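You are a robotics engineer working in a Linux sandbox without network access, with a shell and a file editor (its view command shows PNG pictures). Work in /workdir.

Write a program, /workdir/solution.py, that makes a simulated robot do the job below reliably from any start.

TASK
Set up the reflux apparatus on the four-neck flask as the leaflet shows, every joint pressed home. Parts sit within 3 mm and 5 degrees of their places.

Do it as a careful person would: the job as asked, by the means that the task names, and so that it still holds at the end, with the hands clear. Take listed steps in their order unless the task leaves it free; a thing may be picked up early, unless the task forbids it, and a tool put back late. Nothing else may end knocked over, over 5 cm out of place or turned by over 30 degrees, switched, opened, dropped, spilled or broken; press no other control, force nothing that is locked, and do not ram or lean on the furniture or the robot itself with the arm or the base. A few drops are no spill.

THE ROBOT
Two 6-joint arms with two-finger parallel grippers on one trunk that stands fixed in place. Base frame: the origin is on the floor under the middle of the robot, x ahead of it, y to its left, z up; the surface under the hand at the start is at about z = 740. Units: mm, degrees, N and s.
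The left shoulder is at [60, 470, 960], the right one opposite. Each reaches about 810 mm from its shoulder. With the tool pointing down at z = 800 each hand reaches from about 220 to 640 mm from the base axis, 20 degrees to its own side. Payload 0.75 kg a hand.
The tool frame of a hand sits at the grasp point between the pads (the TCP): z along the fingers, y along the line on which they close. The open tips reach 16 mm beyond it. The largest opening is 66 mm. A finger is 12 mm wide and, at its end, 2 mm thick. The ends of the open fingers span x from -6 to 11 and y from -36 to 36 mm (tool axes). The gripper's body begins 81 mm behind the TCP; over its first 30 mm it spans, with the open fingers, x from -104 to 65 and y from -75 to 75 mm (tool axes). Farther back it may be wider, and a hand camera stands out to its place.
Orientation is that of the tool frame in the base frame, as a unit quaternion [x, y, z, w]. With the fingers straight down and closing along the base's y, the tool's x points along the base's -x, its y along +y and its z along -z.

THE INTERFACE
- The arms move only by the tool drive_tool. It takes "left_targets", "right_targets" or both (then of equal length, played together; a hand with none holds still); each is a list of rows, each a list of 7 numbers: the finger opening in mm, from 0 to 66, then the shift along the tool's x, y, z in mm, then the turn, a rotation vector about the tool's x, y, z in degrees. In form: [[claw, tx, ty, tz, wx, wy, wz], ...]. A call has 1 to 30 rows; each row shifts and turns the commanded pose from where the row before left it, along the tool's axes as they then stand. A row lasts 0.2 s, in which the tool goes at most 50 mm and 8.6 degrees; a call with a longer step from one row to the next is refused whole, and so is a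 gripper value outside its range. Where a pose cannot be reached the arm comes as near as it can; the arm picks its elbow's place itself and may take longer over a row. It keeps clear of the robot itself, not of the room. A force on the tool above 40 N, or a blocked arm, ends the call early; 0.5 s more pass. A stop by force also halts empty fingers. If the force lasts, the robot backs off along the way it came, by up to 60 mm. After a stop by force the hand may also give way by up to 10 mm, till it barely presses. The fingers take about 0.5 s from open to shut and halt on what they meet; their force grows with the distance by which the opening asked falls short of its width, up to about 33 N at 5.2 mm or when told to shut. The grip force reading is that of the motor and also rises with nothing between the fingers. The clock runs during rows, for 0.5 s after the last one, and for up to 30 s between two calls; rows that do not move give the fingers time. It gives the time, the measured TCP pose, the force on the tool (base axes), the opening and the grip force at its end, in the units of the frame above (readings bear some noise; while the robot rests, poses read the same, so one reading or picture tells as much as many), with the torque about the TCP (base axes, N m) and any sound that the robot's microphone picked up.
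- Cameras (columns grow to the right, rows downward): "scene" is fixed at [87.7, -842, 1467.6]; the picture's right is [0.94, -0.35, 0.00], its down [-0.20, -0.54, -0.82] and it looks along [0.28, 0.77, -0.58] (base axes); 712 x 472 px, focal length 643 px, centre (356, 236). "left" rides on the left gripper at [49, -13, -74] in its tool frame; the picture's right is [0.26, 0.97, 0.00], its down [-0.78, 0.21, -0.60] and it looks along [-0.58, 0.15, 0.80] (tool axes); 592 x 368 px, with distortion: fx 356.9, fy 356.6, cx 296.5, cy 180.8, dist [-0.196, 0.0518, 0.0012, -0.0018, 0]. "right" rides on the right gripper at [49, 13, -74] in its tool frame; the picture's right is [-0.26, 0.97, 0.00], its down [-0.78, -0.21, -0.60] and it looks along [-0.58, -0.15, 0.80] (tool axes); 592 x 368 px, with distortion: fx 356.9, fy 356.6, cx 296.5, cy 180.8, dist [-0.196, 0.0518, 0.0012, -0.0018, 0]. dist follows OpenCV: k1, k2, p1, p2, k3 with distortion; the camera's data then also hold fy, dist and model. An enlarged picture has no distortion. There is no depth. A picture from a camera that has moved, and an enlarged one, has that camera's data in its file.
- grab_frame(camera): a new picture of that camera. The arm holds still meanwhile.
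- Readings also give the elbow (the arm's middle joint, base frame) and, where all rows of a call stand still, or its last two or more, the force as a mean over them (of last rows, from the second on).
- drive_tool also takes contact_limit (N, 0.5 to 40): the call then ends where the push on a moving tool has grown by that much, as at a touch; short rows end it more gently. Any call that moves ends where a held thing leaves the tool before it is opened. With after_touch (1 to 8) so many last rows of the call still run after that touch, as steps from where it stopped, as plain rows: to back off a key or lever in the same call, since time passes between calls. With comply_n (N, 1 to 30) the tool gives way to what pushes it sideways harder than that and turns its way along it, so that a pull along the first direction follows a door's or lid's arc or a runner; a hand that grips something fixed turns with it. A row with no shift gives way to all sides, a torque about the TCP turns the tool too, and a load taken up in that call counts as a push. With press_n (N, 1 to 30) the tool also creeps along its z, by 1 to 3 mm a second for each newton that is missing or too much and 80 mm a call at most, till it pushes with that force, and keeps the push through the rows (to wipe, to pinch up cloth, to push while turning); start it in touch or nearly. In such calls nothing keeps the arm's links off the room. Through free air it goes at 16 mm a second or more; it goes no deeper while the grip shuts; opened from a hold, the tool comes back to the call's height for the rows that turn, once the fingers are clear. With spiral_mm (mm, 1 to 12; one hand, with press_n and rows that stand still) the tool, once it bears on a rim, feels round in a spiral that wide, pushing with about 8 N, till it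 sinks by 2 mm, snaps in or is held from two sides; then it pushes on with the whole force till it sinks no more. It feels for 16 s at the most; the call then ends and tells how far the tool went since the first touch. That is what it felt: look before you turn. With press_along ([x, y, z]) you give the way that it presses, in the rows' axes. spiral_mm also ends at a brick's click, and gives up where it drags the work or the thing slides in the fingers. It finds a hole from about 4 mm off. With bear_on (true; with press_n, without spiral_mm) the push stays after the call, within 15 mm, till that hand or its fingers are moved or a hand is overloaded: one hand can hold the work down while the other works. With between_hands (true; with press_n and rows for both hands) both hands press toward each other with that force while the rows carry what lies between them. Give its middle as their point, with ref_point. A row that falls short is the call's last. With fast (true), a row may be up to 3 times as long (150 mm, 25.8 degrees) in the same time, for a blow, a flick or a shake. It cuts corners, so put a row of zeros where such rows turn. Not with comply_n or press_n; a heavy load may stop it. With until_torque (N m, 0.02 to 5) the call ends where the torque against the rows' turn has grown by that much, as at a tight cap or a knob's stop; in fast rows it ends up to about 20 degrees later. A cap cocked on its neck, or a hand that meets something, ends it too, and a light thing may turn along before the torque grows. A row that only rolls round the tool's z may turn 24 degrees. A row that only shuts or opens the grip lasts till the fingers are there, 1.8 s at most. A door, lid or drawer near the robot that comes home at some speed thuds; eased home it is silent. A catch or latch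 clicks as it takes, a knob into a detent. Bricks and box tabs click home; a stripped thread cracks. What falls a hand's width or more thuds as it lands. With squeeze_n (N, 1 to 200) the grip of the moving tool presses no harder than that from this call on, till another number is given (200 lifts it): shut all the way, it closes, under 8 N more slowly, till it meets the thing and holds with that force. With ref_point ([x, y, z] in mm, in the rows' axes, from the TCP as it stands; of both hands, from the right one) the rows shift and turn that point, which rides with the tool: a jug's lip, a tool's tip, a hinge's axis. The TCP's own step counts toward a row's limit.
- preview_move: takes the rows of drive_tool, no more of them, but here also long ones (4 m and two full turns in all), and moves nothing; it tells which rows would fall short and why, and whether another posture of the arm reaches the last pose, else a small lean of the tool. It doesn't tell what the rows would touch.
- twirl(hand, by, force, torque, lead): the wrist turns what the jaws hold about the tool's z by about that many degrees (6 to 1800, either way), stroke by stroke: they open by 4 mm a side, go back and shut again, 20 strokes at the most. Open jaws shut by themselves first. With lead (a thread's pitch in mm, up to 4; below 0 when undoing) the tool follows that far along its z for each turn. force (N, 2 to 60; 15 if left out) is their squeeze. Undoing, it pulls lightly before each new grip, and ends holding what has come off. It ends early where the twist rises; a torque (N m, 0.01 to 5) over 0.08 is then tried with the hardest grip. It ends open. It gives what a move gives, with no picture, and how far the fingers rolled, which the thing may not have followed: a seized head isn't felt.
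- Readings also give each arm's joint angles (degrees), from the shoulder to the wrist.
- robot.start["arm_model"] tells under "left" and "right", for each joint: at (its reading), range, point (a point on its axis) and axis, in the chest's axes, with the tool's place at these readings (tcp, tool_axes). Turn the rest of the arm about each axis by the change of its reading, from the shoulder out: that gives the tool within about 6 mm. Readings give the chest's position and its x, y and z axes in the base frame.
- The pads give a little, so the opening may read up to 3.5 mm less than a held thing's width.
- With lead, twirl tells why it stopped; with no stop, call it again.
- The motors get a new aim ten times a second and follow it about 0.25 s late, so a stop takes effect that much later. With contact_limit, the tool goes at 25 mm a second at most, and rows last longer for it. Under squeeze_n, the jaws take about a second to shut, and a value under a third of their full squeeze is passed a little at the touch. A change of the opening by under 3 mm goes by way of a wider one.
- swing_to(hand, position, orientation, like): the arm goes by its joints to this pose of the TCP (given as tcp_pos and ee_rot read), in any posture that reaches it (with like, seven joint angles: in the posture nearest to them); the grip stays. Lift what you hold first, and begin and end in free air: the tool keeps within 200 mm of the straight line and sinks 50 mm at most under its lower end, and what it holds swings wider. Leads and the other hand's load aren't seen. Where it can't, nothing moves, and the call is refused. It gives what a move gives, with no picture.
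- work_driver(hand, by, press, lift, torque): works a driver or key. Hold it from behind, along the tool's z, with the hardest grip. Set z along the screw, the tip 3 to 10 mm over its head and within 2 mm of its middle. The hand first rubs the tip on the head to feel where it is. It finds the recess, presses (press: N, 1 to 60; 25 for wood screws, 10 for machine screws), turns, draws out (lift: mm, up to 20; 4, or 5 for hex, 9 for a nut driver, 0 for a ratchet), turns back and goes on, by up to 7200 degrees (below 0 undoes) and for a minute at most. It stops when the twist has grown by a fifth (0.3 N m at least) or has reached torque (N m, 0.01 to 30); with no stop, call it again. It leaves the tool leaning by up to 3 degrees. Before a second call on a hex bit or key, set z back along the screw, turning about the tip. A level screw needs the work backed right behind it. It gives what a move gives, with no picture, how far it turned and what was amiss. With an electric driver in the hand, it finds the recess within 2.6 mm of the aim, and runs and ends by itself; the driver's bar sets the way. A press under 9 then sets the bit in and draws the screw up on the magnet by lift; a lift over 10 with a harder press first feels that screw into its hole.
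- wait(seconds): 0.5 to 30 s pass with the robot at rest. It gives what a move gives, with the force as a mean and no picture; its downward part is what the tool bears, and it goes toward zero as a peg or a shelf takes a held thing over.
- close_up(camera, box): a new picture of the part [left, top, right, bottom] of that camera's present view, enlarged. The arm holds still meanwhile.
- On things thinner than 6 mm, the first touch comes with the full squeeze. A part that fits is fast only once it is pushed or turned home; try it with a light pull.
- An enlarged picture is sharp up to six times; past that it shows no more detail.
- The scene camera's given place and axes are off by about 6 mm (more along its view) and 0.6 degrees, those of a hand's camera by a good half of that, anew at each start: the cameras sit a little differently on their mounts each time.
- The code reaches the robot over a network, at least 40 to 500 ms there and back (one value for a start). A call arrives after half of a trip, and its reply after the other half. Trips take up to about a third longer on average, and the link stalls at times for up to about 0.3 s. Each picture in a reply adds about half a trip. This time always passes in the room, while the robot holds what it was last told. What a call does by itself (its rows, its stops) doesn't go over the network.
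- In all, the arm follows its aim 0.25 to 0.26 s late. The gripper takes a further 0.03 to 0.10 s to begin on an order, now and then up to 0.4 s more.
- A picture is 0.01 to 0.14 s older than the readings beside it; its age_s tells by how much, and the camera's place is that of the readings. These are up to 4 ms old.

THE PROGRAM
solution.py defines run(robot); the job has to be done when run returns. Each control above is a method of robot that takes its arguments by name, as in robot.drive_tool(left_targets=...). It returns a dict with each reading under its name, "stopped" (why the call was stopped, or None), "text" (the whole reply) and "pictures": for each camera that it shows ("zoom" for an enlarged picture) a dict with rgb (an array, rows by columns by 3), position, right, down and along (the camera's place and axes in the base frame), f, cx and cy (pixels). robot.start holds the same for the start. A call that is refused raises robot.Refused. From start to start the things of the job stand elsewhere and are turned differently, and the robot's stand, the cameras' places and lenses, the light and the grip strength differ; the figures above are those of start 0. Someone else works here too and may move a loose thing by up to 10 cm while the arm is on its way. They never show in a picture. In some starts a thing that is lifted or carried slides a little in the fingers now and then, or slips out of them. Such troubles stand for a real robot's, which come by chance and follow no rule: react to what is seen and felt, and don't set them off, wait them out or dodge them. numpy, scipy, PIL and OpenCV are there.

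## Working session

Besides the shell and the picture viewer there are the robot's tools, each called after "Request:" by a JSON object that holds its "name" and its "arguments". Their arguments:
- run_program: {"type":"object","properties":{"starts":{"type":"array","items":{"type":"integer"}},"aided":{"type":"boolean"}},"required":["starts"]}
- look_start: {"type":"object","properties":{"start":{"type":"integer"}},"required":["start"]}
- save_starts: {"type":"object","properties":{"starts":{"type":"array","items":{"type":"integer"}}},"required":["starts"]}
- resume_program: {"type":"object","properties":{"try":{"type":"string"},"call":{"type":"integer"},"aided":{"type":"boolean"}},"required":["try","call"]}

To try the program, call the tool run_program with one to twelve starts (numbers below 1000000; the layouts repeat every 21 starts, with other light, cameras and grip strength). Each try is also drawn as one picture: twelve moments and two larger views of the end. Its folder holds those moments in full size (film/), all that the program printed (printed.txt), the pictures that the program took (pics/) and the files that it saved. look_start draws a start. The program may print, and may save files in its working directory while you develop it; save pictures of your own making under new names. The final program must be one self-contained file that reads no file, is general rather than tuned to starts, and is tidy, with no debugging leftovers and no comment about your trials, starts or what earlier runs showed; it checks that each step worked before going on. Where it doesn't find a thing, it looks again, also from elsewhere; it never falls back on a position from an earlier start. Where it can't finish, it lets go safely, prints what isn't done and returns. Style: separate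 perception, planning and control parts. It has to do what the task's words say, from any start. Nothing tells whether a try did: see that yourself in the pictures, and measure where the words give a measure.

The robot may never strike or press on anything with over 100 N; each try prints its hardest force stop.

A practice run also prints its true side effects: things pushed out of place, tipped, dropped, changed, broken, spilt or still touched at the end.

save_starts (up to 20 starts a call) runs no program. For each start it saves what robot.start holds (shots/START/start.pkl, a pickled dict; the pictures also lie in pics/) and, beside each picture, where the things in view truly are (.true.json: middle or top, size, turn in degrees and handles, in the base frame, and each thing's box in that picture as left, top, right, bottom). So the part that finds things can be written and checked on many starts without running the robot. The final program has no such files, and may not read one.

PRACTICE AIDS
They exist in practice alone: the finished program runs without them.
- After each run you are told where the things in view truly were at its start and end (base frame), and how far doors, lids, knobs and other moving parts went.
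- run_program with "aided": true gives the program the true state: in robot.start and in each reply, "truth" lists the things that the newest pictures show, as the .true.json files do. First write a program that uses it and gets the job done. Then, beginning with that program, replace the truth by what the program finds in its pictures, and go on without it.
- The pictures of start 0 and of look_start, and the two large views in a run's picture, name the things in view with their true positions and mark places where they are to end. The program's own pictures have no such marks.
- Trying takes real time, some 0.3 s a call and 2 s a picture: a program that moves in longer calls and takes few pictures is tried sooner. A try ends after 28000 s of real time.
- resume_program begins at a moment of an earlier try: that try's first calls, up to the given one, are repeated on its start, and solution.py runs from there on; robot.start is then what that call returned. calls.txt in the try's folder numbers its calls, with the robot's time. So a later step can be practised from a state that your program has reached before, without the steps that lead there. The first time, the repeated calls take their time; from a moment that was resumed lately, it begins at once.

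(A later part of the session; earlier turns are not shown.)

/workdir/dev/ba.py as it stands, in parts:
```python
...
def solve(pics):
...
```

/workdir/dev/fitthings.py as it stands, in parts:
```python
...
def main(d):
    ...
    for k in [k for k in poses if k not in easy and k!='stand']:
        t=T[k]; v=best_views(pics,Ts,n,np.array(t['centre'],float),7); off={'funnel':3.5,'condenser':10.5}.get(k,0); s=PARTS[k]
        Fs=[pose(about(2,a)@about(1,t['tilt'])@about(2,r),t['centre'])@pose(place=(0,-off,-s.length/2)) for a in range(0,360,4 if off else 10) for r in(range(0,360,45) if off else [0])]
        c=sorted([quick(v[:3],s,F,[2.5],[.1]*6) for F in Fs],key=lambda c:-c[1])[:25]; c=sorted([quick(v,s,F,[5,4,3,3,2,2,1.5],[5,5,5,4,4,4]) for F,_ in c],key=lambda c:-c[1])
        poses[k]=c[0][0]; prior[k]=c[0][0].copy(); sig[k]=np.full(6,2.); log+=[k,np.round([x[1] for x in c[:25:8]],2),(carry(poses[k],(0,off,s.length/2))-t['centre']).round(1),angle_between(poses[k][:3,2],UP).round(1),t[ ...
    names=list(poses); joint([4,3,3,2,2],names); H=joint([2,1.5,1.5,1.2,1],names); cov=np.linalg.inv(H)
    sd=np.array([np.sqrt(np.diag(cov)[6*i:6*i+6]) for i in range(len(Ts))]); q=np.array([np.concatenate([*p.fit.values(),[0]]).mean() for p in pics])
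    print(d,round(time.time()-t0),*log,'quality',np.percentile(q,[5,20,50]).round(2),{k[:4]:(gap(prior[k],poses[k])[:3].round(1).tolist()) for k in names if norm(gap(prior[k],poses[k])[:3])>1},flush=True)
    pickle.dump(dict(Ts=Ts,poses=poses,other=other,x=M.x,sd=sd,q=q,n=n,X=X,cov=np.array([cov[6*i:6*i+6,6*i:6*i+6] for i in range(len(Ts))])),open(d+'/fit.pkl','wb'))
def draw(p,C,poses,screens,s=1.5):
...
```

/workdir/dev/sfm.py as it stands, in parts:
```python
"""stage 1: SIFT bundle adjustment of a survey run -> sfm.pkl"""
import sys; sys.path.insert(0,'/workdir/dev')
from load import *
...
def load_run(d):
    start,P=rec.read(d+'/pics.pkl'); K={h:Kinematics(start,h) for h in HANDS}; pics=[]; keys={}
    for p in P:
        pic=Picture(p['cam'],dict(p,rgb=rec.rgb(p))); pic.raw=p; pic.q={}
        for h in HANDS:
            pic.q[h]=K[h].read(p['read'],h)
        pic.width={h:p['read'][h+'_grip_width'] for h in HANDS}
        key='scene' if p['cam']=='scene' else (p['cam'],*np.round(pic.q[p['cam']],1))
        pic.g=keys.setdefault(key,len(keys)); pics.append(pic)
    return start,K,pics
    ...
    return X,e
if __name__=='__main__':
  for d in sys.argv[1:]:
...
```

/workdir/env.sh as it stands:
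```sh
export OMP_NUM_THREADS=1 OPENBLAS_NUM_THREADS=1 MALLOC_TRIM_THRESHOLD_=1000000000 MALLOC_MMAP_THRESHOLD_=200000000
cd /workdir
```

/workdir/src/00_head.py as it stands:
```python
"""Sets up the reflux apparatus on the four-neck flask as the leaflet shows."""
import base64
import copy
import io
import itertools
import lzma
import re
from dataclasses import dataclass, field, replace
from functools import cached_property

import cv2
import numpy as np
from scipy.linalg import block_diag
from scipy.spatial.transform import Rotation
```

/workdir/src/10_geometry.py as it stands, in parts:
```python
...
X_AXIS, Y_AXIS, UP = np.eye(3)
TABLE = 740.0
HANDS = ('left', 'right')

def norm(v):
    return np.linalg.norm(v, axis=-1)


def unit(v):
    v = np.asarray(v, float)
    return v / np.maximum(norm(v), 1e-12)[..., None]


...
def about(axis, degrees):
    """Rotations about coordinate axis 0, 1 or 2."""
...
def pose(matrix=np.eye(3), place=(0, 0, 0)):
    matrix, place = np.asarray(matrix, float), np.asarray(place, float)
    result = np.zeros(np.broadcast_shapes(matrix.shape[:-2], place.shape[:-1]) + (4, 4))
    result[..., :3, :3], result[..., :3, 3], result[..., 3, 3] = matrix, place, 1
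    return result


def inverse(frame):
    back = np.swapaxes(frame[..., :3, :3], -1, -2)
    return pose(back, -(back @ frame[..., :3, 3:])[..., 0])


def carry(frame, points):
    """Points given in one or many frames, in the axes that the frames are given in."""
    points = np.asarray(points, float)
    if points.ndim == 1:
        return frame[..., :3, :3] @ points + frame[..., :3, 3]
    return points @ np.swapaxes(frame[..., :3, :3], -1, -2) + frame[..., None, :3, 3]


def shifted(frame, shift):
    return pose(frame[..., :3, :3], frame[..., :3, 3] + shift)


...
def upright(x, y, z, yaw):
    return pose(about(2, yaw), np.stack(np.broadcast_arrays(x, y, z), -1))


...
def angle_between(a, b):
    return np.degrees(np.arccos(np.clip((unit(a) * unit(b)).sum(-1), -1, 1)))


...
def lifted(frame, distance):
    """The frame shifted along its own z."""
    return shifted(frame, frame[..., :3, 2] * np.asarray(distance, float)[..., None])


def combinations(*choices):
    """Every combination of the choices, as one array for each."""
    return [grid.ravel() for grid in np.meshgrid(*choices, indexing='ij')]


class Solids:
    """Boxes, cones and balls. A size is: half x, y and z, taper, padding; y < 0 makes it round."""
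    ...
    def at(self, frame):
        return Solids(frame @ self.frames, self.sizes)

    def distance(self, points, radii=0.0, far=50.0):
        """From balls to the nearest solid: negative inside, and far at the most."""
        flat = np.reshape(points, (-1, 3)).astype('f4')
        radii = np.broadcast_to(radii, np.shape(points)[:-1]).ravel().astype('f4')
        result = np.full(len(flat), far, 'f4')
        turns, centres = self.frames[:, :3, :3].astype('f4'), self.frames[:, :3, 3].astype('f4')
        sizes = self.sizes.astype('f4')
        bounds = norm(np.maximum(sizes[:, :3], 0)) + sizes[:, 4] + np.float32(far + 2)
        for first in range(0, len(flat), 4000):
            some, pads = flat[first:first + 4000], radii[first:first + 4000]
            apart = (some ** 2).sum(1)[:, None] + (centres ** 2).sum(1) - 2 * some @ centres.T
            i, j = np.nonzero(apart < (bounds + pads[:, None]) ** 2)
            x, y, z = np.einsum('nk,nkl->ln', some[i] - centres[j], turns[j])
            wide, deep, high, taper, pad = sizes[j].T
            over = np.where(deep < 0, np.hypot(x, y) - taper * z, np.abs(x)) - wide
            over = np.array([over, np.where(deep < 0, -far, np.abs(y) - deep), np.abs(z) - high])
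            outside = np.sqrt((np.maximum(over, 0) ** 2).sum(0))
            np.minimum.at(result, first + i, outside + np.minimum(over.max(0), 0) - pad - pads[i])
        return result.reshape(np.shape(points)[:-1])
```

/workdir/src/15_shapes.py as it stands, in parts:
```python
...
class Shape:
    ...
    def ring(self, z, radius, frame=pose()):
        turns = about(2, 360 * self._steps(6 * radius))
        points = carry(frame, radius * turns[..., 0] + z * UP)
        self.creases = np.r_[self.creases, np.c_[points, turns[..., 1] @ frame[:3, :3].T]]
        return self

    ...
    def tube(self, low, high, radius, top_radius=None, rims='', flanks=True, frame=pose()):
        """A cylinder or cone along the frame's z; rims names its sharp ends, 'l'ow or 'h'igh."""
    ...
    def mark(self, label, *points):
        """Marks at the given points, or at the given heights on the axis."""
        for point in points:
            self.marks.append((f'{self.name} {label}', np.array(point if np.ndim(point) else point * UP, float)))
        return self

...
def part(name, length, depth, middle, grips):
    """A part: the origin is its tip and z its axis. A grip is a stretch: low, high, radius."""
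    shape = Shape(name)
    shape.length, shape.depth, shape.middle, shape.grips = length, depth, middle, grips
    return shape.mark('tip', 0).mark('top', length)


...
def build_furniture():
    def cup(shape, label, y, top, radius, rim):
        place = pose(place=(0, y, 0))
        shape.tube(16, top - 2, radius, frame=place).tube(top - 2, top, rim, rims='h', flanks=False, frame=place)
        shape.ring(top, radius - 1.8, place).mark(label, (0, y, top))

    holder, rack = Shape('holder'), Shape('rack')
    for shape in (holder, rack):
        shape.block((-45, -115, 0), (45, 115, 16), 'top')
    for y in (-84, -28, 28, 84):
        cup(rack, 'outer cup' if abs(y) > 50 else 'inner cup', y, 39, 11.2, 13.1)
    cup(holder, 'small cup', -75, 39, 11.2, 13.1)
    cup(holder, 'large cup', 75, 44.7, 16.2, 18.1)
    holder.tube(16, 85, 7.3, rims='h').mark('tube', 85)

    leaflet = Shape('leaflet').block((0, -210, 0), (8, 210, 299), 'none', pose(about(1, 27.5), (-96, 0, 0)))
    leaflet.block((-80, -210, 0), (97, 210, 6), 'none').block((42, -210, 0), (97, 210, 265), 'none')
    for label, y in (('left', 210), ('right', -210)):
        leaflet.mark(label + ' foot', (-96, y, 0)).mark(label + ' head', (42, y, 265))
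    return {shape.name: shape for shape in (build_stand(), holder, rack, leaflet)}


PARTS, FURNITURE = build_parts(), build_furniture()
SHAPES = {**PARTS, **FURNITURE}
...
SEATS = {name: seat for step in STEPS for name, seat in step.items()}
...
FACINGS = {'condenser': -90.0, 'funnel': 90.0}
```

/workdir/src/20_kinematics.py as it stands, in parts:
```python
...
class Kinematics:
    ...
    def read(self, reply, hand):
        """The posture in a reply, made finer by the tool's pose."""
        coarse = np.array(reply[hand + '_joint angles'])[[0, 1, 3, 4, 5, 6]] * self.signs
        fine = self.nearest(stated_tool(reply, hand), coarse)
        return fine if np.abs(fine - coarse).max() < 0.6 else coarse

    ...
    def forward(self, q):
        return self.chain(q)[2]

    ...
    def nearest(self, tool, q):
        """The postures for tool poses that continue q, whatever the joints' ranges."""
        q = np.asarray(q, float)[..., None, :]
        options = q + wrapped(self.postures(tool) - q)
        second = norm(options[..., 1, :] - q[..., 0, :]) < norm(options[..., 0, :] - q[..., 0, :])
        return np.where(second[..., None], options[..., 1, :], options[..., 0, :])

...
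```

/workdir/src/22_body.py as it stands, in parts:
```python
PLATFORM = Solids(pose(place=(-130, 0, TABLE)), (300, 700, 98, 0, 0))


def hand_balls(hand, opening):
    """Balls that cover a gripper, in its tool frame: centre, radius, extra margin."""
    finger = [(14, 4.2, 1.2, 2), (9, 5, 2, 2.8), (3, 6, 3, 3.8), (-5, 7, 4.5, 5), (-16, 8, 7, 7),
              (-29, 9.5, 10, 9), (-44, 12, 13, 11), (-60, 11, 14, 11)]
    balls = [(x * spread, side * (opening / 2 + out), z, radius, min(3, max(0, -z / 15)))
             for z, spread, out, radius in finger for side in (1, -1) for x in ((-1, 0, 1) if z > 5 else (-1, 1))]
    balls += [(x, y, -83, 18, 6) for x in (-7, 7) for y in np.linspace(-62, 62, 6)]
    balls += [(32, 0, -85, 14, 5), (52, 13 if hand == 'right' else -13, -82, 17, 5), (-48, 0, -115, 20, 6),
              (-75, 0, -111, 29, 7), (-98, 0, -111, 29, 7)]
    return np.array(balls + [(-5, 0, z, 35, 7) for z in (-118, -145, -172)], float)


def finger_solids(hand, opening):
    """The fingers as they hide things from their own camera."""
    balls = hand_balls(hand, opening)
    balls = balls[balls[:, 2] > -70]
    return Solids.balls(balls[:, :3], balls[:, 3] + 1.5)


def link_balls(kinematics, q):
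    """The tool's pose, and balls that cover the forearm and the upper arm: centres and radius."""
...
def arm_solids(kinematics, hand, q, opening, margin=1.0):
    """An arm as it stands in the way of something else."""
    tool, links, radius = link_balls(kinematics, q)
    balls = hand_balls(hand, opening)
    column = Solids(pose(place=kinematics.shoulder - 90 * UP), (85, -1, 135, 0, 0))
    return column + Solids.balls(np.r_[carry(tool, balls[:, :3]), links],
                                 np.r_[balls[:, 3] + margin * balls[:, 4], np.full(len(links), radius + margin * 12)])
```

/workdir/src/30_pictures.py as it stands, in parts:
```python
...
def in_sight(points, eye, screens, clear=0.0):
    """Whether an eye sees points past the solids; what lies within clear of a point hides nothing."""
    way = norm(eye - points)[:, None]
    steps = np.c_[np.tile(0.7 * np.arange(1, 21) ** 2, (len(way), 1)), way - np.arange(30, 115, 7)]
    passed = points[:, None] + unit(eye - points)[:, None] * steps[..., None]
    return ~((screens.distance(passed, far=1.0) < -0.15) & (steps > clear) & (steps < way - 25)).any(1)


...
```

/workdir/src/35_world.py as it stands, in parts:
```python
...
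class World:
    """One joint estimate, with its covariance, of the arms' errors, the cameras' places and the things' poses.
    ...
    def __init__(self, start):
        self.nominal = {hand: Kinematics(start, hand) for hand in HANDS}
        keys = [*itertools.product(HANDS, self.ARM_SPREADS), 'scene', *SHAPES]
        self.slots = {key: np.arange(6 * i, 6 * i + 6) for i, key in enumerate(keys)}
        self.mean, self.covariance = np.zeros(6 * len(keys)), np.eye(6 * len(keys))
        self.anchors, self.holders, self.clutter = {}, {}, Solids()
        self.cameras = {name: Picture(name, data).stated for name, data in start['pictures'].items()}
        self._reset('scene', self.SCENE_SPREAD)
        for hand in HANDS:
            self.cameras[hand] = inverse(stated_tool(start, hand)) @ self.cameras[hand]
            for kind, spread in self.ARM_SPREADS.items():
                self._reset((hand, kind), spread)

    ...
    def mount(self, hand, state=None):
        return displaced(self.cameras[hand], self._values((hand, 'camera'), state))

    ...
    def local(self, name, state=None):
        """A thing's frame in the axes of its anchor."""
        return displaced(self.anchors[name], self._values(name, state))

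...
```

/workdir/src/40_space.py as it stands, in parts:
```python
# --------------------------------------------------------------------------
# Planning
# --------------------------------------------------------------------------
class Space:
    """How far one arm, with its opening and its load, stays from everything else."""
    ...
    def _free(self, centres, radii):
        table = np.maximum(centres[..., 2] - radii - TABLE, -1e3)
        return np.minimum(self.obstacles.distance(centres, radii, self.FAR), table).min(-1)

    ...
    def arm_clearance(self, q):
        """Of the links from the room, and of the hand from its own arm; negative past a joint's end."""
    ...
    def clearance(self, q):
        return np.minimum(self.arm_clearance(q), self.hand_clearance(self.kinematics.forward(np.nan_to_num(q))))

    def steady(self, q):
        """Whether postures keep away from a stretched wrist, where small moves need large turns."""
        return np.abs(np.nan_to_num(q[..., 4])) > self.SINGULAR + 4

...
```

```bash
cd /workdir && python3 - <<'E'
s=open('src/22_body.py').read()
a=s.index("def hand_balls"); b=s.index("def finger_solids")
s=s[:a]+'''def hand_balls(hand, opening):
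    """Balls that cover a gripper, in its tool frame: centre, radius, extra margin."""
    finger = [(14, 4.2, 1.2, 2), (9, 5, 2, 2.8), (3, 6, 3, 3.8), (-5, 7, 4.5, 5), (-16, 8, 7, 7),
              (-29, 9.5, 10, 9), (-44, 12, 13, 11), (-60, 11, 14, 11)]
    balls = [(x * spread, side * out, z, radius, min(3, max(0, -z / 15)))
             for z, spread, out, radius in finger for side in (1, -1) for x in ((-1, 0, 1) if z > 5 else (-1, 1))]
    balls += [(x, y, -83, 18, 6) for x in (-7, 7) for y in np.linspace(-62, 62, 6)]
    balls += [(32, 0, -85, 14, 5), (52, 13 if hand == 'right' else -13, -82, 17, 5), (-48, 0, -115, 20, 6),
              (-75, 0, -111, 29, 7), (-98, 0, -111, 29, 7)]
    balls = np.array(balls + [(-5, 0, z, 35, 7) for z in (-118, -145, -172)], float)
    return balls + np.multiply.outer(opening, np.outer(np.sign(balls[:, 1]) * (balls[:, 2] > -70), (0, 0.5, 0, 0, 0)))


def hand_gaps(hand, tools, openings, solids, far):
    """From each ball of a gripper to the solids, margins taken off; tools has one more axis than openings."""
    balls = hand_balls(hand, openings)[..., None, :, :]
    return solids.distance(carry(tools, balls[..., :3]), balls[..., 3] + balls[..., 4], far)


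'''+s[b:]
s=s.replace("PLATFORM = Solids(pose(place=(-130, 0, TABLE)), (300, 700, 98, 0, 0))","PLATFORM = Solids(pose(place=(-130, 0, TABLE)), (300, 700, 98, 0, 0))\nTABLETOP = Solids(pose(place=(500, 0, TABLE - 300)), (1500, 1500, 300, 0, 0))")
open('src/22_body.py','w').write(s)
s=open('src/10_geometry.py').read()
s=s.replace('''    def distance(self, points, radii=0.0, far=50.0):
        """From balls to the nearest solid: negative inside, and far at the most."""
''','''    def _within(self, points, radii, far):
        """Those solids that may come within far of the balls."""
        low, high = points.min(0) - radii.max() - far, points.max(0) + radii.max() + far
        extents = np.abs(self.sizes[:, :3])
        extents[:, 1] = np.where(self.sizes[:, 1] < 0, extents[:, 0], extents[:, 1])
        extents = (np.abs(self.frames[:, :3, :3]) * (extents + np.abs(self.sizes[:, 3:4]) * extents[:, 2:])[:, None]).sum(2)
        extents += self.sizes[:, 4:]
        near = ((self.frames[:, :3, 3] + extents > low) & (self.frames[:, :3, 3] - extents < high)).all(1)
        return Solids(self.frames[near], self.sizes[near])

    def distance(self, points, radii=0.0, far=50.0):
        """From balls to the nearest solid: negative inside, and far at the most."""
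''')
s=s.replace('''        turns, centres = self.frames[:, :3, :3].astype('f4'), self.frames[:, :3, 3].astype('f4')
        sizes = self.sizes.astype('f4')
''','''        near = self._within(flat, radii, far) if len(flat) else self
        turns, centres = near.frames[:, :3, :3].astype('f4'), near.frames[:, :3, 3].astype('f4')
        sizes = near.sizes.astype('f4')
''')
open('src/10_geometry.py','w').write(s)
s=open('src/40_space.py').read()
s=s.replace('''        table = np.maximum(centres[..., 2] - radii - TABLE, -1e3)
        return np.minimum(self.obstacles.distance(centres, radii, self.FAR), table).min(-1)''','''        return self.obstacles.distance(centres, radii, self.FAR).min(-1)''')
s=s.replace("# Planning\n","# Planning: paths\n")
open('src/40_space.py','w').write(s)
E
cat > src/45_grasps.py <<'E'
# --------------------------------------------------------------------------
# Planning: grasps, viewpoints and places
# --------------------------------------------------------------------------
NO_WAY = -1000.0
BACK = 45.0         # mm that a hand comes straight in, and goes straight out
HOVER = 18.0        # mm between a part's tip and its socket before it goes in


@dataclass
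class Grasps:
    """Ways to hold a part. Those of one kind differ only by a turn about the part's axis."""
    holds: np.ndarray       # the tool's pose in the part's frame
    widths: np.ndarray
    merits: np.ndarray
    kinds: np.ndarray

    def __getitem__(self, index):
        return Grasps(self.holds[index], self.widths[index], self.merits[index], self.kinds[index])

    @classmethod
    def turned(cls, hold, width, turns):
        count = len(turns)
        return cls(pose(about(2, turns)) @ hold, np.full(count, width), np.zeros(count), np.zeros(count, int))

    def best_of_kind(self, values):
        """For each grasp, the best of the values that grasps of its kind have."""
        best = np.full(self.kinds.max() + 1, NO_WAY)
        np.maximum.at(best, self.kinds, values)
        return best[self.kinds]


@cache
def grasps_of(name):
    """All grasps across a part's axis: by height, by slant to the axis, by depth in the fingers and by turn."""
    shape, slants, rows = PARTS[name], np.array([20, 40, 55, 70, 90, 115, 140]), []
    for low, high, radius in shape.grips:
        heights = np.arange(high, low + 3, -2.5) if high - low < 20 else np.arange(high - 6, low + 3, -12)
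        height, slant, depth = combinations(heights, np.r_[0, slants, -slants, 180], (7, 11.5))
        cosine, sine = np.cos(np.radians(slant)), np.abs(np.sin(np.radians(slant)))
        down, up = (np.minimum((16 + way * np.sign(cosine) * depth) / (np.abs(cosine) + 1e-6), 6 / (sine + 1e-6))
                    for way in (-1, 1))
        contact = np.minimum(height + up, high) - np.maximum(height - down, low)
        merit = np.minimum(contact, 14) / 9 - np.abs(height - shape.middle) / 150 - 0.7 * (depth > 10)
        merit += 0.3 * ((slant > -100) & (slant < 30))
        rows.append(np.c_[height, slant, depth, np.full(len(height), 2 * radius), merit][contact > 6.5])
    rows = np.concatenate(rows)
    kinds, turns = combinations(np.arange(len(rows)), np.arange(0, 360, 15))
    height, slant, depth, widths, merits = rows[kinds].T
    holds = lifted(upright(0, 0, height, turns) @ pose(about(1, 180 - slant)), -depth)
    grasps = Grasps(holds, widths, merits, kinds)
    return grasps[hand_gaps('right', holds[:, None], widths + 4, shape.solids, 2).min((1, 2)) > -0.3]


@dataclass
class Reach:
    """How an arm takes a part from a place, or brings it there."""
    hand: str
    frame: np.ndarray       # of the part in that place
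    hold: np.ndarray
    width: float
    opening: float
    posture: np.ndarray
    merit: float


class Planner:
    """Chooses hands, grasps, postures and viewpoints for the world as it is known."""

    PARKED = np.array([-20.0, -35, 125, 0, 70, 0])
    SPARES = (26, 13)       # mm by which the fingers open wider than what they hold

    def __init__(self, world, arms):
        self.world, self.arms = world, arms
        self.rng = np.random.default_rng(0)
        self.explored = False

    @property
    def postures(self):
        return {hand: arm.q for hand, arm in self.arms.items()}

    @property
    def openings(self):
        return {hand: arm.width for hand, arm in self.arms.items()}

    def parked(self, hand):
        return self.PARKED * (-1 if hand == 'left' else 1) ** np.array([1, 0, 0, 1, 0, 1])

    def room(self, without=()):
        """All that stands in the way, but for the arms and what they hold."""
        held = [name for name, holder in self.world.holders.items() if holder]
        solids = self.world.solids(self.postures, [*without, *held]) + PLATFORM + TABLETOP
        x, y = self.world.frame('leaflet')[:2, 3] if 'leaflet' in self.world.anchors else (620, 0)
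        for beside in (-840, -420, 420, 840) + (0,) * ('leaflet' not in self.world.anchors):
            solids += SHAPES['leaflet'].solids.at(upright(x, y + beside, TABLE, 0))
        solids += Solids(pose(place=(x + 197, 0, 1000)), (100, 1500, 1000, 0, 0))
        if not self.explored:
            solids += Solids(pose(place=(500, 0, TABLE)), (300, 1500, 255, 0, 0))
        return solids

    def load(self, hand):
        """Balls, in the tool's frame, that cover what a hand holds."""
        loads = [np.c_[carry(self.world.local(name), SHAPES[name].balls[:, :3]), SHAPES[name].balls[:, 3]]
                 for name, holder in self.world.holders.items() if holder == hand]
        return np.concatenate([np.zeros((0, 4)), *loads])

    def arm(self, hand, q=None, opening=None):
        """An arm with its load, as it stands in the other's way."""
        q = self.arms[hand].q if q is None else q
        kinematics, load = self.world.kinematics(hand), self.load(hand)
        solids = arm_solids(kinematics, hand, q, opening or self.arms[hand].width)
        return solids + Solids.balls(carry(kinematics.forward(q), load[:, :3]), load[:, 3])

    def space(self, hand, also=Solids(), opening=None):
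        obstacles = self.room() + self.arm(other(hand)) + also
        return Space(self.world.kinematics(hand), hand, obstacles, opening or self.arms[hand].width, self.load(hand))

    def seat(self, name):
        """The frame that a part has when it is home."""
        host, socket = SEATS[name]
        mouth = self.world.frame(host) @ SHAPES[host].sockets[socket]
        return lifted(mouth, -PARTS[name].depth) @ pose(about(2, FACINGS.get(name, 0)))

    def way_out(self, name):
        """The straight move that frees a part from where it rests."""
        frame = self.world.frame(name)
        sleeves = [self.world.frame(host) @ mouth for host in self.world.anchors
                   for mouth in SHAPES[host].sockets.values() if host != name and not self.world.holders[host]]
        for x, y, z in (carry(inverse(frame), mouth[:3, 3]) for mouth in sleeves):
            if np.hypot(x, y) < 8 and 0 < z < PARTS[name].depth + 5:
                return frame[:3, 2] * (z + HOVER)
        return 35 * UP

    def _ease(self, hand, ways):
        """Both wrist postures along ways of the tool, and how many degrees they have to spare."""
        kinematics = self.world.kinematics(hand)
        paths = kinematics.nearest(ways[:, None], kinematics.postures(ways[:, 0])[:, :, None])
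        bent = np.nan_to_num(paths[..., 4] * np.sign(paths[..., :1, 4])) - Space.SINGULAR
        return paths, np.minimum(kinematics.room(paths), bent).min(-1) - Space.LEAST_ROOM

    def assess(self, hand, name, frames, grasps, lift, obstacles, slack=0.0):
        """Merits, postures and openings for coming in open, and for going out shut along the lift."""
        frames = np.broadcast_to(frames, grasps.holds.shape)
        tools, count = frames @ grasps.holds, len(grasps.holds)
        ways = np.stack([tools, *(lifted(tools, -share * BACK) for share in (0.3, 0.65, 1)),
                         *(shifted(tools, share * lift) for share in (0.3, 0.65, 1))], 1)
        paths, ease = self._ease(hand, ways)
        tips = hand_balls(hand, 0)[:, 2] > -10

        def comfort(chosen, steps, openings):
            gaps = hand_gaps(hand, ways[chosen][:, steps], openings, obstacles, 20).min(1) + slack
            near, far = gaps[:, tips].min(1), gaps[:, ~tips].min(1)
            return np.where(np.minimum(near, far) > 0.3, np.sqrt(np.clip(near / 4, 0, 1)) + np.clip(far / 12, 0, 1), NO_WAY)

        merits, openings = np.full(count, NO_WAY), np.zeros(count)
        chosen = np.nonzero(ease.max(1) > 0)[0]
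        chosen = chosen[comfort(chosen, [0], grasps.widths[chosen]) > 0]
        for spare in self.SPARES:
            opening = grasps.widths[chosen] + spare
            merit = comfort(chosen, [0, 1, 2, 3], opening) + spare / 40
            own = hand_gaps(hand, (inverse(frames[chosen])[:, None] @ ways[chosen, :3]), opening, PARTS[name].solids, 3)
            better = (merit > np.maximum(merits[chosen], 0)) & (own.min((1, 2)) + slack > 1.5)
            merits[chosen[better]], openings[chosen[better]] = merit[better], opening[better]
        chosen = chosen[merits[chosen] > 0]
        merits[chosen] += comfort(chosen, [4, 5, 6], grasps.widths[chosen])
        chosen = chosen[merits[chosen] > 0]
        links = np.full((count, 2), -1.0)
        space = Space(self.world.kinematics(hand), hand, obstacles, Arm.WIDEST)
        links[chosen] = space.arm_clearance(paths[chosen][:, :, [0, 3, 6]]).min(-1)
        travel = norm(np.nan_to_num(paths[:, :, 0]) - self.arms[hand].q) / 400
        both = np.where(links > 0, merits[:, None] + np.minimum(links / 20, 1) + np.minimum(ease / 15, 1) - travel, NO_WAY)
        return np.maximum(both.max(1), NO_WAY), paths[np.arange(count), both.argmax(1), 0], openings

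    def _best(self, hand, frames, grasps, assessed, more=0.0):
        merits, postures, openings = assessed
        total = merits + more
        if not len(total) or total.max() < NO_WAY / 2:
            return None
        i = (total + self.rng.normal(0, 0.02, len(total))).argmax()
        frame = np.broadcast_to(frames, grasps.holds.shape)[i]
        return Reach(hand, frame, grasps.holds[i], grasps.widths[i], openings[i], postures[i], total[i])

    def _at_seat(self, hand, name, frames, grasps, slack=0.0):
        obstacles = self.room([name]) + self.arm(other(hand), self.parked(other(hand)))
        lift = self.seat(name)[:3, 2] * (PARTS[name].depth + HOVER)
        return self.assess(hand, name, frames, grasps, lift, obstacles, slack)

    def _seating_merits(self, hand, name, faced):
        """For each grasp, how well it would bring the part home."""
        grasps = grasps_of(name)
        merits = self._at_seat(hand, name, self.seat(name), grasps)[0] + grasps.merits
        return merits if faced else grasps.best_of_kind(merits)

    def _in_hand(self, name):
        hand = self.world.holders[name]
        return hand, inverse(self.world.local(name)), self.arms[hand].width + 1

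    def seating(self, name, faced):
        """How the hand that holds a part brings it home, or None."""
        hand, hold, width = self._in_hand(name)
        turns = np.array([0.0]) if faced else np.arange(0, 360, 7.5)
        grasps = Grasps.turned(hold, width, 0 * turns)
        frames = self.seat(name) @ pose(about(2, turns))
        return self._best(hand, frames, grasps, self._at_seat(hand, name, frames, grasps, slack=2.0))

    def _sharing(self, hand, hold, width, grasps):
        """The gaps that the other hand, taking these grasps, keeps from this one as it holds and leaves."""
        balls = [(lifted(hold, -back), hand_balls(hand, width + spare))
                 for back, spare in ((0, 0), (0, self.SPARES[1]), (BACK / 3, self.SPARES[1]))]
        giver = sum((Solids.balls(b[:, :3], b[:, 3] + b[:, 4]).at(frame) for frame, b in balls), Solids())
        gaps = hand_gaps(other(hand), grasps.holds[:, None], grasps.widths, giver, 10).min((1, 2))
        ways = np.stack([lifted(grasps.holds[gaps > 2], -back) for back in (0, BACK / 3, BACK)], 1)
        coming = hand_gaps(other(hand), ways, grasps.widths[gaps > 2] + self.SPARES[1], giver, 10).min((1, 2))
        gaps[gaps > 2] = np.minimum(gaps[gaps > 2], coming)
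        return gaps

    def _some(self, merits, count):
        """The indices of a varied choice among the good ones."""
        order = np.argsort(-merits - self.rng.uniform(0, 1.5, len(merits)))[:count]
        return order[merits[order] > NO_WAY / 2]

    def picking(self, name, faced, shun=()):
        """How to pick a part up, best so that the same grasp brings it home; or None."""
        grasps, frame, lift = grasps_of(name), self.world.frame(name), self.way_out(name)
        picks = {hand: self.assess(hand, name, frame, grasps, lift,
                                   self.room([name]) + self.arm(other(hand), self.parked(other(hand)))) for hand in HANDS}
        seats = {hand: self._seating_merits(hand, name, faced) for hand in HANDS}
        for failed in shun:
            alike = angle_between((frame @ grasps.holds)[:, :3, 2], (failed.frame @ failed.hold)[:3, 2]) < 25
            picks[failed.hand][0][alike] -= 1.5
        options = [self._best(hand, frame, grasps, picks[hand], seats[hand]) for hand in HANDS]
        for hand in HANDS if not any(options) else ():
            onward = np.full(len(grasps.kinds), NO_WAY)
            takers = self._some(seats[other(hand)], 150)
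            for i in self._some(picks[hand][0] + grasps.merits, 20):
                gaps = self._sharing(hand, grasps.holds[i], grasps.widths[i], grasps[takers])
                onward[i] = np.max((seats[other(hand)][takers] + gaps / 3)[gaps > 2], initial=0)
            options.append(self._best(hand, frame, grasps, picks[hand], onward + grasps.merits))
        return max(filter(None, options), key=lambda reach: reach.merit, default=None)

    def handover(self, name, faced):
        """The giver's and the taker's reach for passing a part to the other hand in the air, or None."""
        giver, hold, width = self._in_hand(name)
        taker, grasps, room = other(giver), grasps_of(name), self.room([name])
        onward = self._seating_merits(taker, name, faced)
        onward = np.where(onward > 0, onward, grasps.merits - 4)
        some = self._some(onward, 2500)
        gaps = self._sharing(giver, hold, width, grasps[some])
        onward = np.where(gaps > 2, onward[some] + gaps / 3, NO_WAY)
        kept = self._some(onward, 40)
        middles = self.rng.uniform((270, -260, 880), (430, 260, 1120), (4000, 3))
        frames = lifted(pose(Rotation.random(4000, self.rng).as_matrix(), middles), -hold[2, 3])
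        held = Grasps.turned(hold, width, np.zeros(4000))
        giving = self.assess(giver, name, frames, held, 0 * UP, room, slack=2.0)
        balls = PARTS[name].balls
        free = room.distance(carry(frames, balls[:, :3]), balls[:, 3]).min(1) > 35
        a, b = combinations(self._some(np.where(free, giving[0], NO_WAY), 150), kept)
        taking = self.assess(taker, name, frames[a], grasps[some[b]], 0 * UP, room)
        total = giving[0][a] + taking[0] + onward[b]
        for i in self._some(total, 60):
            gift = Reach(giver, frames[a[i]], hold, width, width + self.SPARES[1], giving[1][a[i]], total[i])
            take = self._best(taker, gift.frame, grasps[some[b[[i]]]], [values[[i]] for values in taking])
            take.opening = take.width + self.SPARES[1]
            if all(self._links_clear(first, second) for first, second in ((gift, take), (take, gift))):
                return gift, take
        return None

    def _links_clear(self, moving, resting):
        """Whether the links of an arm that comes or goes straight keep clear of the other arm."""
        kinematics = self.world.kinematics(moving.hand)
        path = kinematics.nearest(lifted(moving.frame @ moving.hold, [0, -BACK]), moving.posture)
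        standing = arm_solids(self.world.kinematics(resting.hand), resting.hand, resting.posture, resting.opening)
        return Space(kinematics, moving.hand, standing, moving.opening).arm_clearance(path).min() > 10

    def resting(self, name):
        """How the hand that holds a part sets it down on a free spot of the table, or None."""
        hand, hold, width = self._in_hand(name)
        shape, count = PARTS[name], 3000
        x, y, yaw, roll = self.rng.uniform((290, -420, 0, 0), (560, 420, 360, 360), (count, 4)).T
        tilt = self.rng.choice([90, 90, 0] if shape.length < 100 else [90], count)
        frames = lifted(upright(x, y, TABLE, yaw) @ pose(about(1, tilt) @ about(2, roll)), -shape.middle)
        lowest = (carry(frames, shape.balls[:, :3])[..., 2] - shape.balls[:, 3]).min(1)
        frames[:, 2, 3] = np.where(tilt, frames[:, 2, 3] + TABLE - lowest, TABLE) + 1
        things = self.world.solids(self.postures, [name])
        free = things.distance(carry(frames, shape.balls[:, :3]), shape.balls[:, 3]).min(1)
        grasps = Grasps.turned(hold, width, np.zeros(count))
        assessed = self.assess(hand, name, frames, grasps, 35 * UP, self.room([name]) + self.arm(other(hand)), slack=1.0)
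        return self._best(hand, frames, grasps, assessed, np.where(free > 20, free / 25 + 2 * (tilt == 0), NO_WAY))

    def viewpoints(self, hand, points, about_things, doubt=np.eye(3), also=Solids(), nearest=230.0):
        """Postures, the best first, from which a hand's camera sees the points and lessens a doubt most."""
        count, kinematics, arm = 1200, self.world.kinematics(hand), self.arms[hand]
        bearing, dip, roll, aside, over, away = self.rng.uniform(
            (-180, 0, -180, -0.15, -0.3, nearest), (180, 80, 180, 0.15, -0.05, nearest + 250), (count, 6)).T
        turns = about(2, bearing) @ about(1, 90 + dip) @ about(2, np.where(np.arange(count) % 3, roll / 4 - 90, roll))
        eyes = pose(turns, points.mean(0) - away[:, None] * (turns @ unit(np.c_[aside, over, np.ones(count)])[..., None])[..., 0])
        q = np.r_[[arm.q], kinematics.postures(eyes @ inverse(self.world.mount(hand))).reshape(-1, 6)]
        space = self.space(hand, also)
        q = q[(kinematics.room(q) > 10) & space.steady(q)]
        q = q[space.clearance(q) > 25]
        eyes = kinematics.forward(q) @ self.world.mount(hand)
        seen = carry(inverse(eyes), points.mean(0))
        aimed = norm(seen[:, :2] - seen[:, 2:] * (0, -0.2)) < 0.27 * seen[:, 2]
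        q, eyes, seen = q[aimed], eyes[aimed], seen[aimed]
        screens = self.world.solids(self.postures, about_things) + self.arm_screen(other(hand))
        shown = in_sight(np.tile(points, (len(q), 1)), np.repeat(eyes[:, :3, 3], len(points), 0), screens, clear=3)
        along = unit(points.mean(0) - eyes[:, :3, 3])
        gain = 8 * (np.eye(3) - along[:, :, None] * along[:, None]) / np.trace(doubt)
        left = np.trace(np.linalg.solve(np.eye(3) + doubt @ gain, doubt), axis1=1, axis2=2) / np.trace(doubt)
        merits = 3 * shown.reshape(-1, len(points)).mean(1) - 3 * left - seen[:, 2] / 400 - norm(q - arm.q) / 300
        order = np.argsort(-merits)[:4]
        return list(zip(merits[order], q[order]))

    def arm_screen(self, hand):
        return arm_solids(self.world.kinematics(hand), hand, self.arms[hand].q, self.arms[hand].width, margin=0)
E
python3 - <<'E'
s=open('/workdir/src/10_geometry.py').read()
s=s.replace('''def norm(v):''','''def other(hand):
    return HANDS[hand == HANDS[0]]


def norm(v):''')
open('/workdir/src/10_geometry.py','w').write(s)
s=open('/workdir/src/00_head.py').read().replace("import cached_property","import cache, cached_property"); open('/workdir/src/00_head.py','w').write(s)
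s=open('/workdir/src/15_shapes.py').read().replace("    holder.tube(16, 85, 7.3, rims='h').mark('tube', 85)","    holder.tube(16, 85, 7.3, rims='h').mark('tube', 85).sockets['tube'] = pose(place=85 * UP)").replace("        shape.ring(top, radius - 1.8, place).mark(label, (0, y, top))","        shape.ring(top, radius - 1.8, place).mark(label, (0, y, top)).sockets[y] = lifted(place, top)"); open('/workdir/src/15_shapes.py','w').write(s)
E
cat > tmp/plan.py <<'E'
import sys; sys.path.insert(0,'/workdir/dev')
from load import *
class A:
    def __init__(s,q): s.q=q; s.width=66.
def setup(d):
    import rec
    start,P=rec.read(d+'/pics.pkl'); start['pictures']={p['cam']:dict(p,rgb=rec.rgb(p)) for p in P[:3]}; D=pickle.load(open(d+'/fit.pkl','rb')); w=World(start)
    for k,F in D['poses'].items():
        if k[:4]=='leaf':
            if abs(F[1,3]-D['poses']['stand'][1,3])>200: continue
            k='leaflet'
        w.put(k,F,[1]*6)
    arms={h:A(None) for h in HANDS}; p=Planner(w,arms); p.explored=True
    for h in HANDS: arms[h].q=p.parked(h)
    return w,p,arms
def desc(r):
    z=r.hold[:3,2]; a=angle_between(z,-UP)*(1 if r.hold[2,0]<0 else -1); return '%s h%.0f a%.0f o%.0f m%.1f'%(r.hand[0],(r.hold[2,3]+7*z[2]),a,r.opening-r.width,r.merit)
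if __name__=='__main__':
  for d in sys.argv[1:]:
    w,p,arms=setup(d); t0=time.process_time(); out=[]
    for name in SEATS:
        faced=name in FACINGS; r=p.picking(name,faced); o=name[:4]+' '
        if r is None: out.append(o+'NOPICK'); w.put(name,p.seat(name),[1]*6); continue
        o+=desc(r)
        for i in range(4):
            w.put(name,inverse(r.hold),[1]*6,r.hand); arms[r.hand].q=r.posture; arms[r.hand].width=r.width-1; arms[other(r.hand)].q=p.parked(other(r.hand)); arms[other(r.hand)].width=66
            s=p.seating(name,faced)
            if s: o+='/%.1f'%s.merit; break
            h=p.handover(name,faced)
            if not h: o+=' NOHAND'; break
            r=h[1]; o+=' >>'+desc(r)
        out.append(o); w.put(name,p.seat(name),[1]*6)
        for h in HANDS: arms[h].q=p.parked(h); arms[h].width=66
    print(d[-4:],round(time.process_time()-t0),' | '.join(out),flush=True)
E
. ./env.sh; python3 tmp/plan.py runs/018_start1008 runs/019_start1015; cat tmp/a.log
```

```text
1008 38 adap r h46 a-20 o26 m14.6/6.6 | sept r h37 a0 o26 m14.5/6.5 | cond r h146 a-40 o26 m14.0/6.1 | funn l h127 a20 o26 m14.3/6.3 | dryi r h59 a-40 o26 m14.4/6.5 | stop r h36 a55 o13 m13.5/6.3 | ther r h164 a-55 o26 m14.1/6.4
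1015 20 adap r h53 a20 o26 m14.5/6.6 | sept r h37 a0 o26 m14.6/6.5 | cond r h86 a-70 o26 m13.4/6.2 | funn NOPICK | dryi NOPICK | stop r h36 a55 o26 m14.2/6.3 | ther r h164 a-40 o26 m14.1/6.3
1830 68
```

```bash
cd /workdir; cat tmp/a.log | tail -20; ps aux | grep train | head; wc -l src/*.py dev/*.py; cat env.sh; cat dev/load.py
```

```text
1830 68
agent     3785  0.0  0.0   4320  2672 ?        S    21:11   0:00 grep train
    14 src/00_head.py
   166 src/10_geometry.py
   186 src/15_shapes.py
    86 src/20_kinematics.py
    46 src/22_body.py
    88 src/30_pictures.py
   104 src/32_marks.py
   162 src/35_world.py
    96 src/37_search.py
   114 src/40_space.py
   314 src/45_grasps.py
   114 src/60_arm.py
    98 dev/ba.py
   104 dev/base.py
   172 dev/edge.py
    66 dev/exp.py
   108 dev/fitthings.py
    27 dev/labels.py
     5 dev/load.py
    82 dev/net.py
    12 dev/pack.py
    28 dev/rec.py
   102 dev/sfm.py
     6 dev/show.py
    66 dev/survey.py
    71 dev/train.py
  2437 total
export OMP_NUM_THREADS=1 OPENBLAS_NUM_THREADS=1 MALLOC_TRIM_THRESHOLD_=1000000000 MALLOC_MMAP_THRESHOLD_=200000000
cd /workdir
import glob,pickle,sys,time,os,json
def source(upto='99'):
    return [f for f in sorted(glob.glob('/workdir/src/*.py')) if os.path.basename(f)[:2]<=upto]
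for _f in source(os.environ.get('UPTO','99')): exec(compile(open(_f).read(),_f,'exec'),globals())
np.set_printoptions(precision=2,suppress=True,linewidth=200)
```

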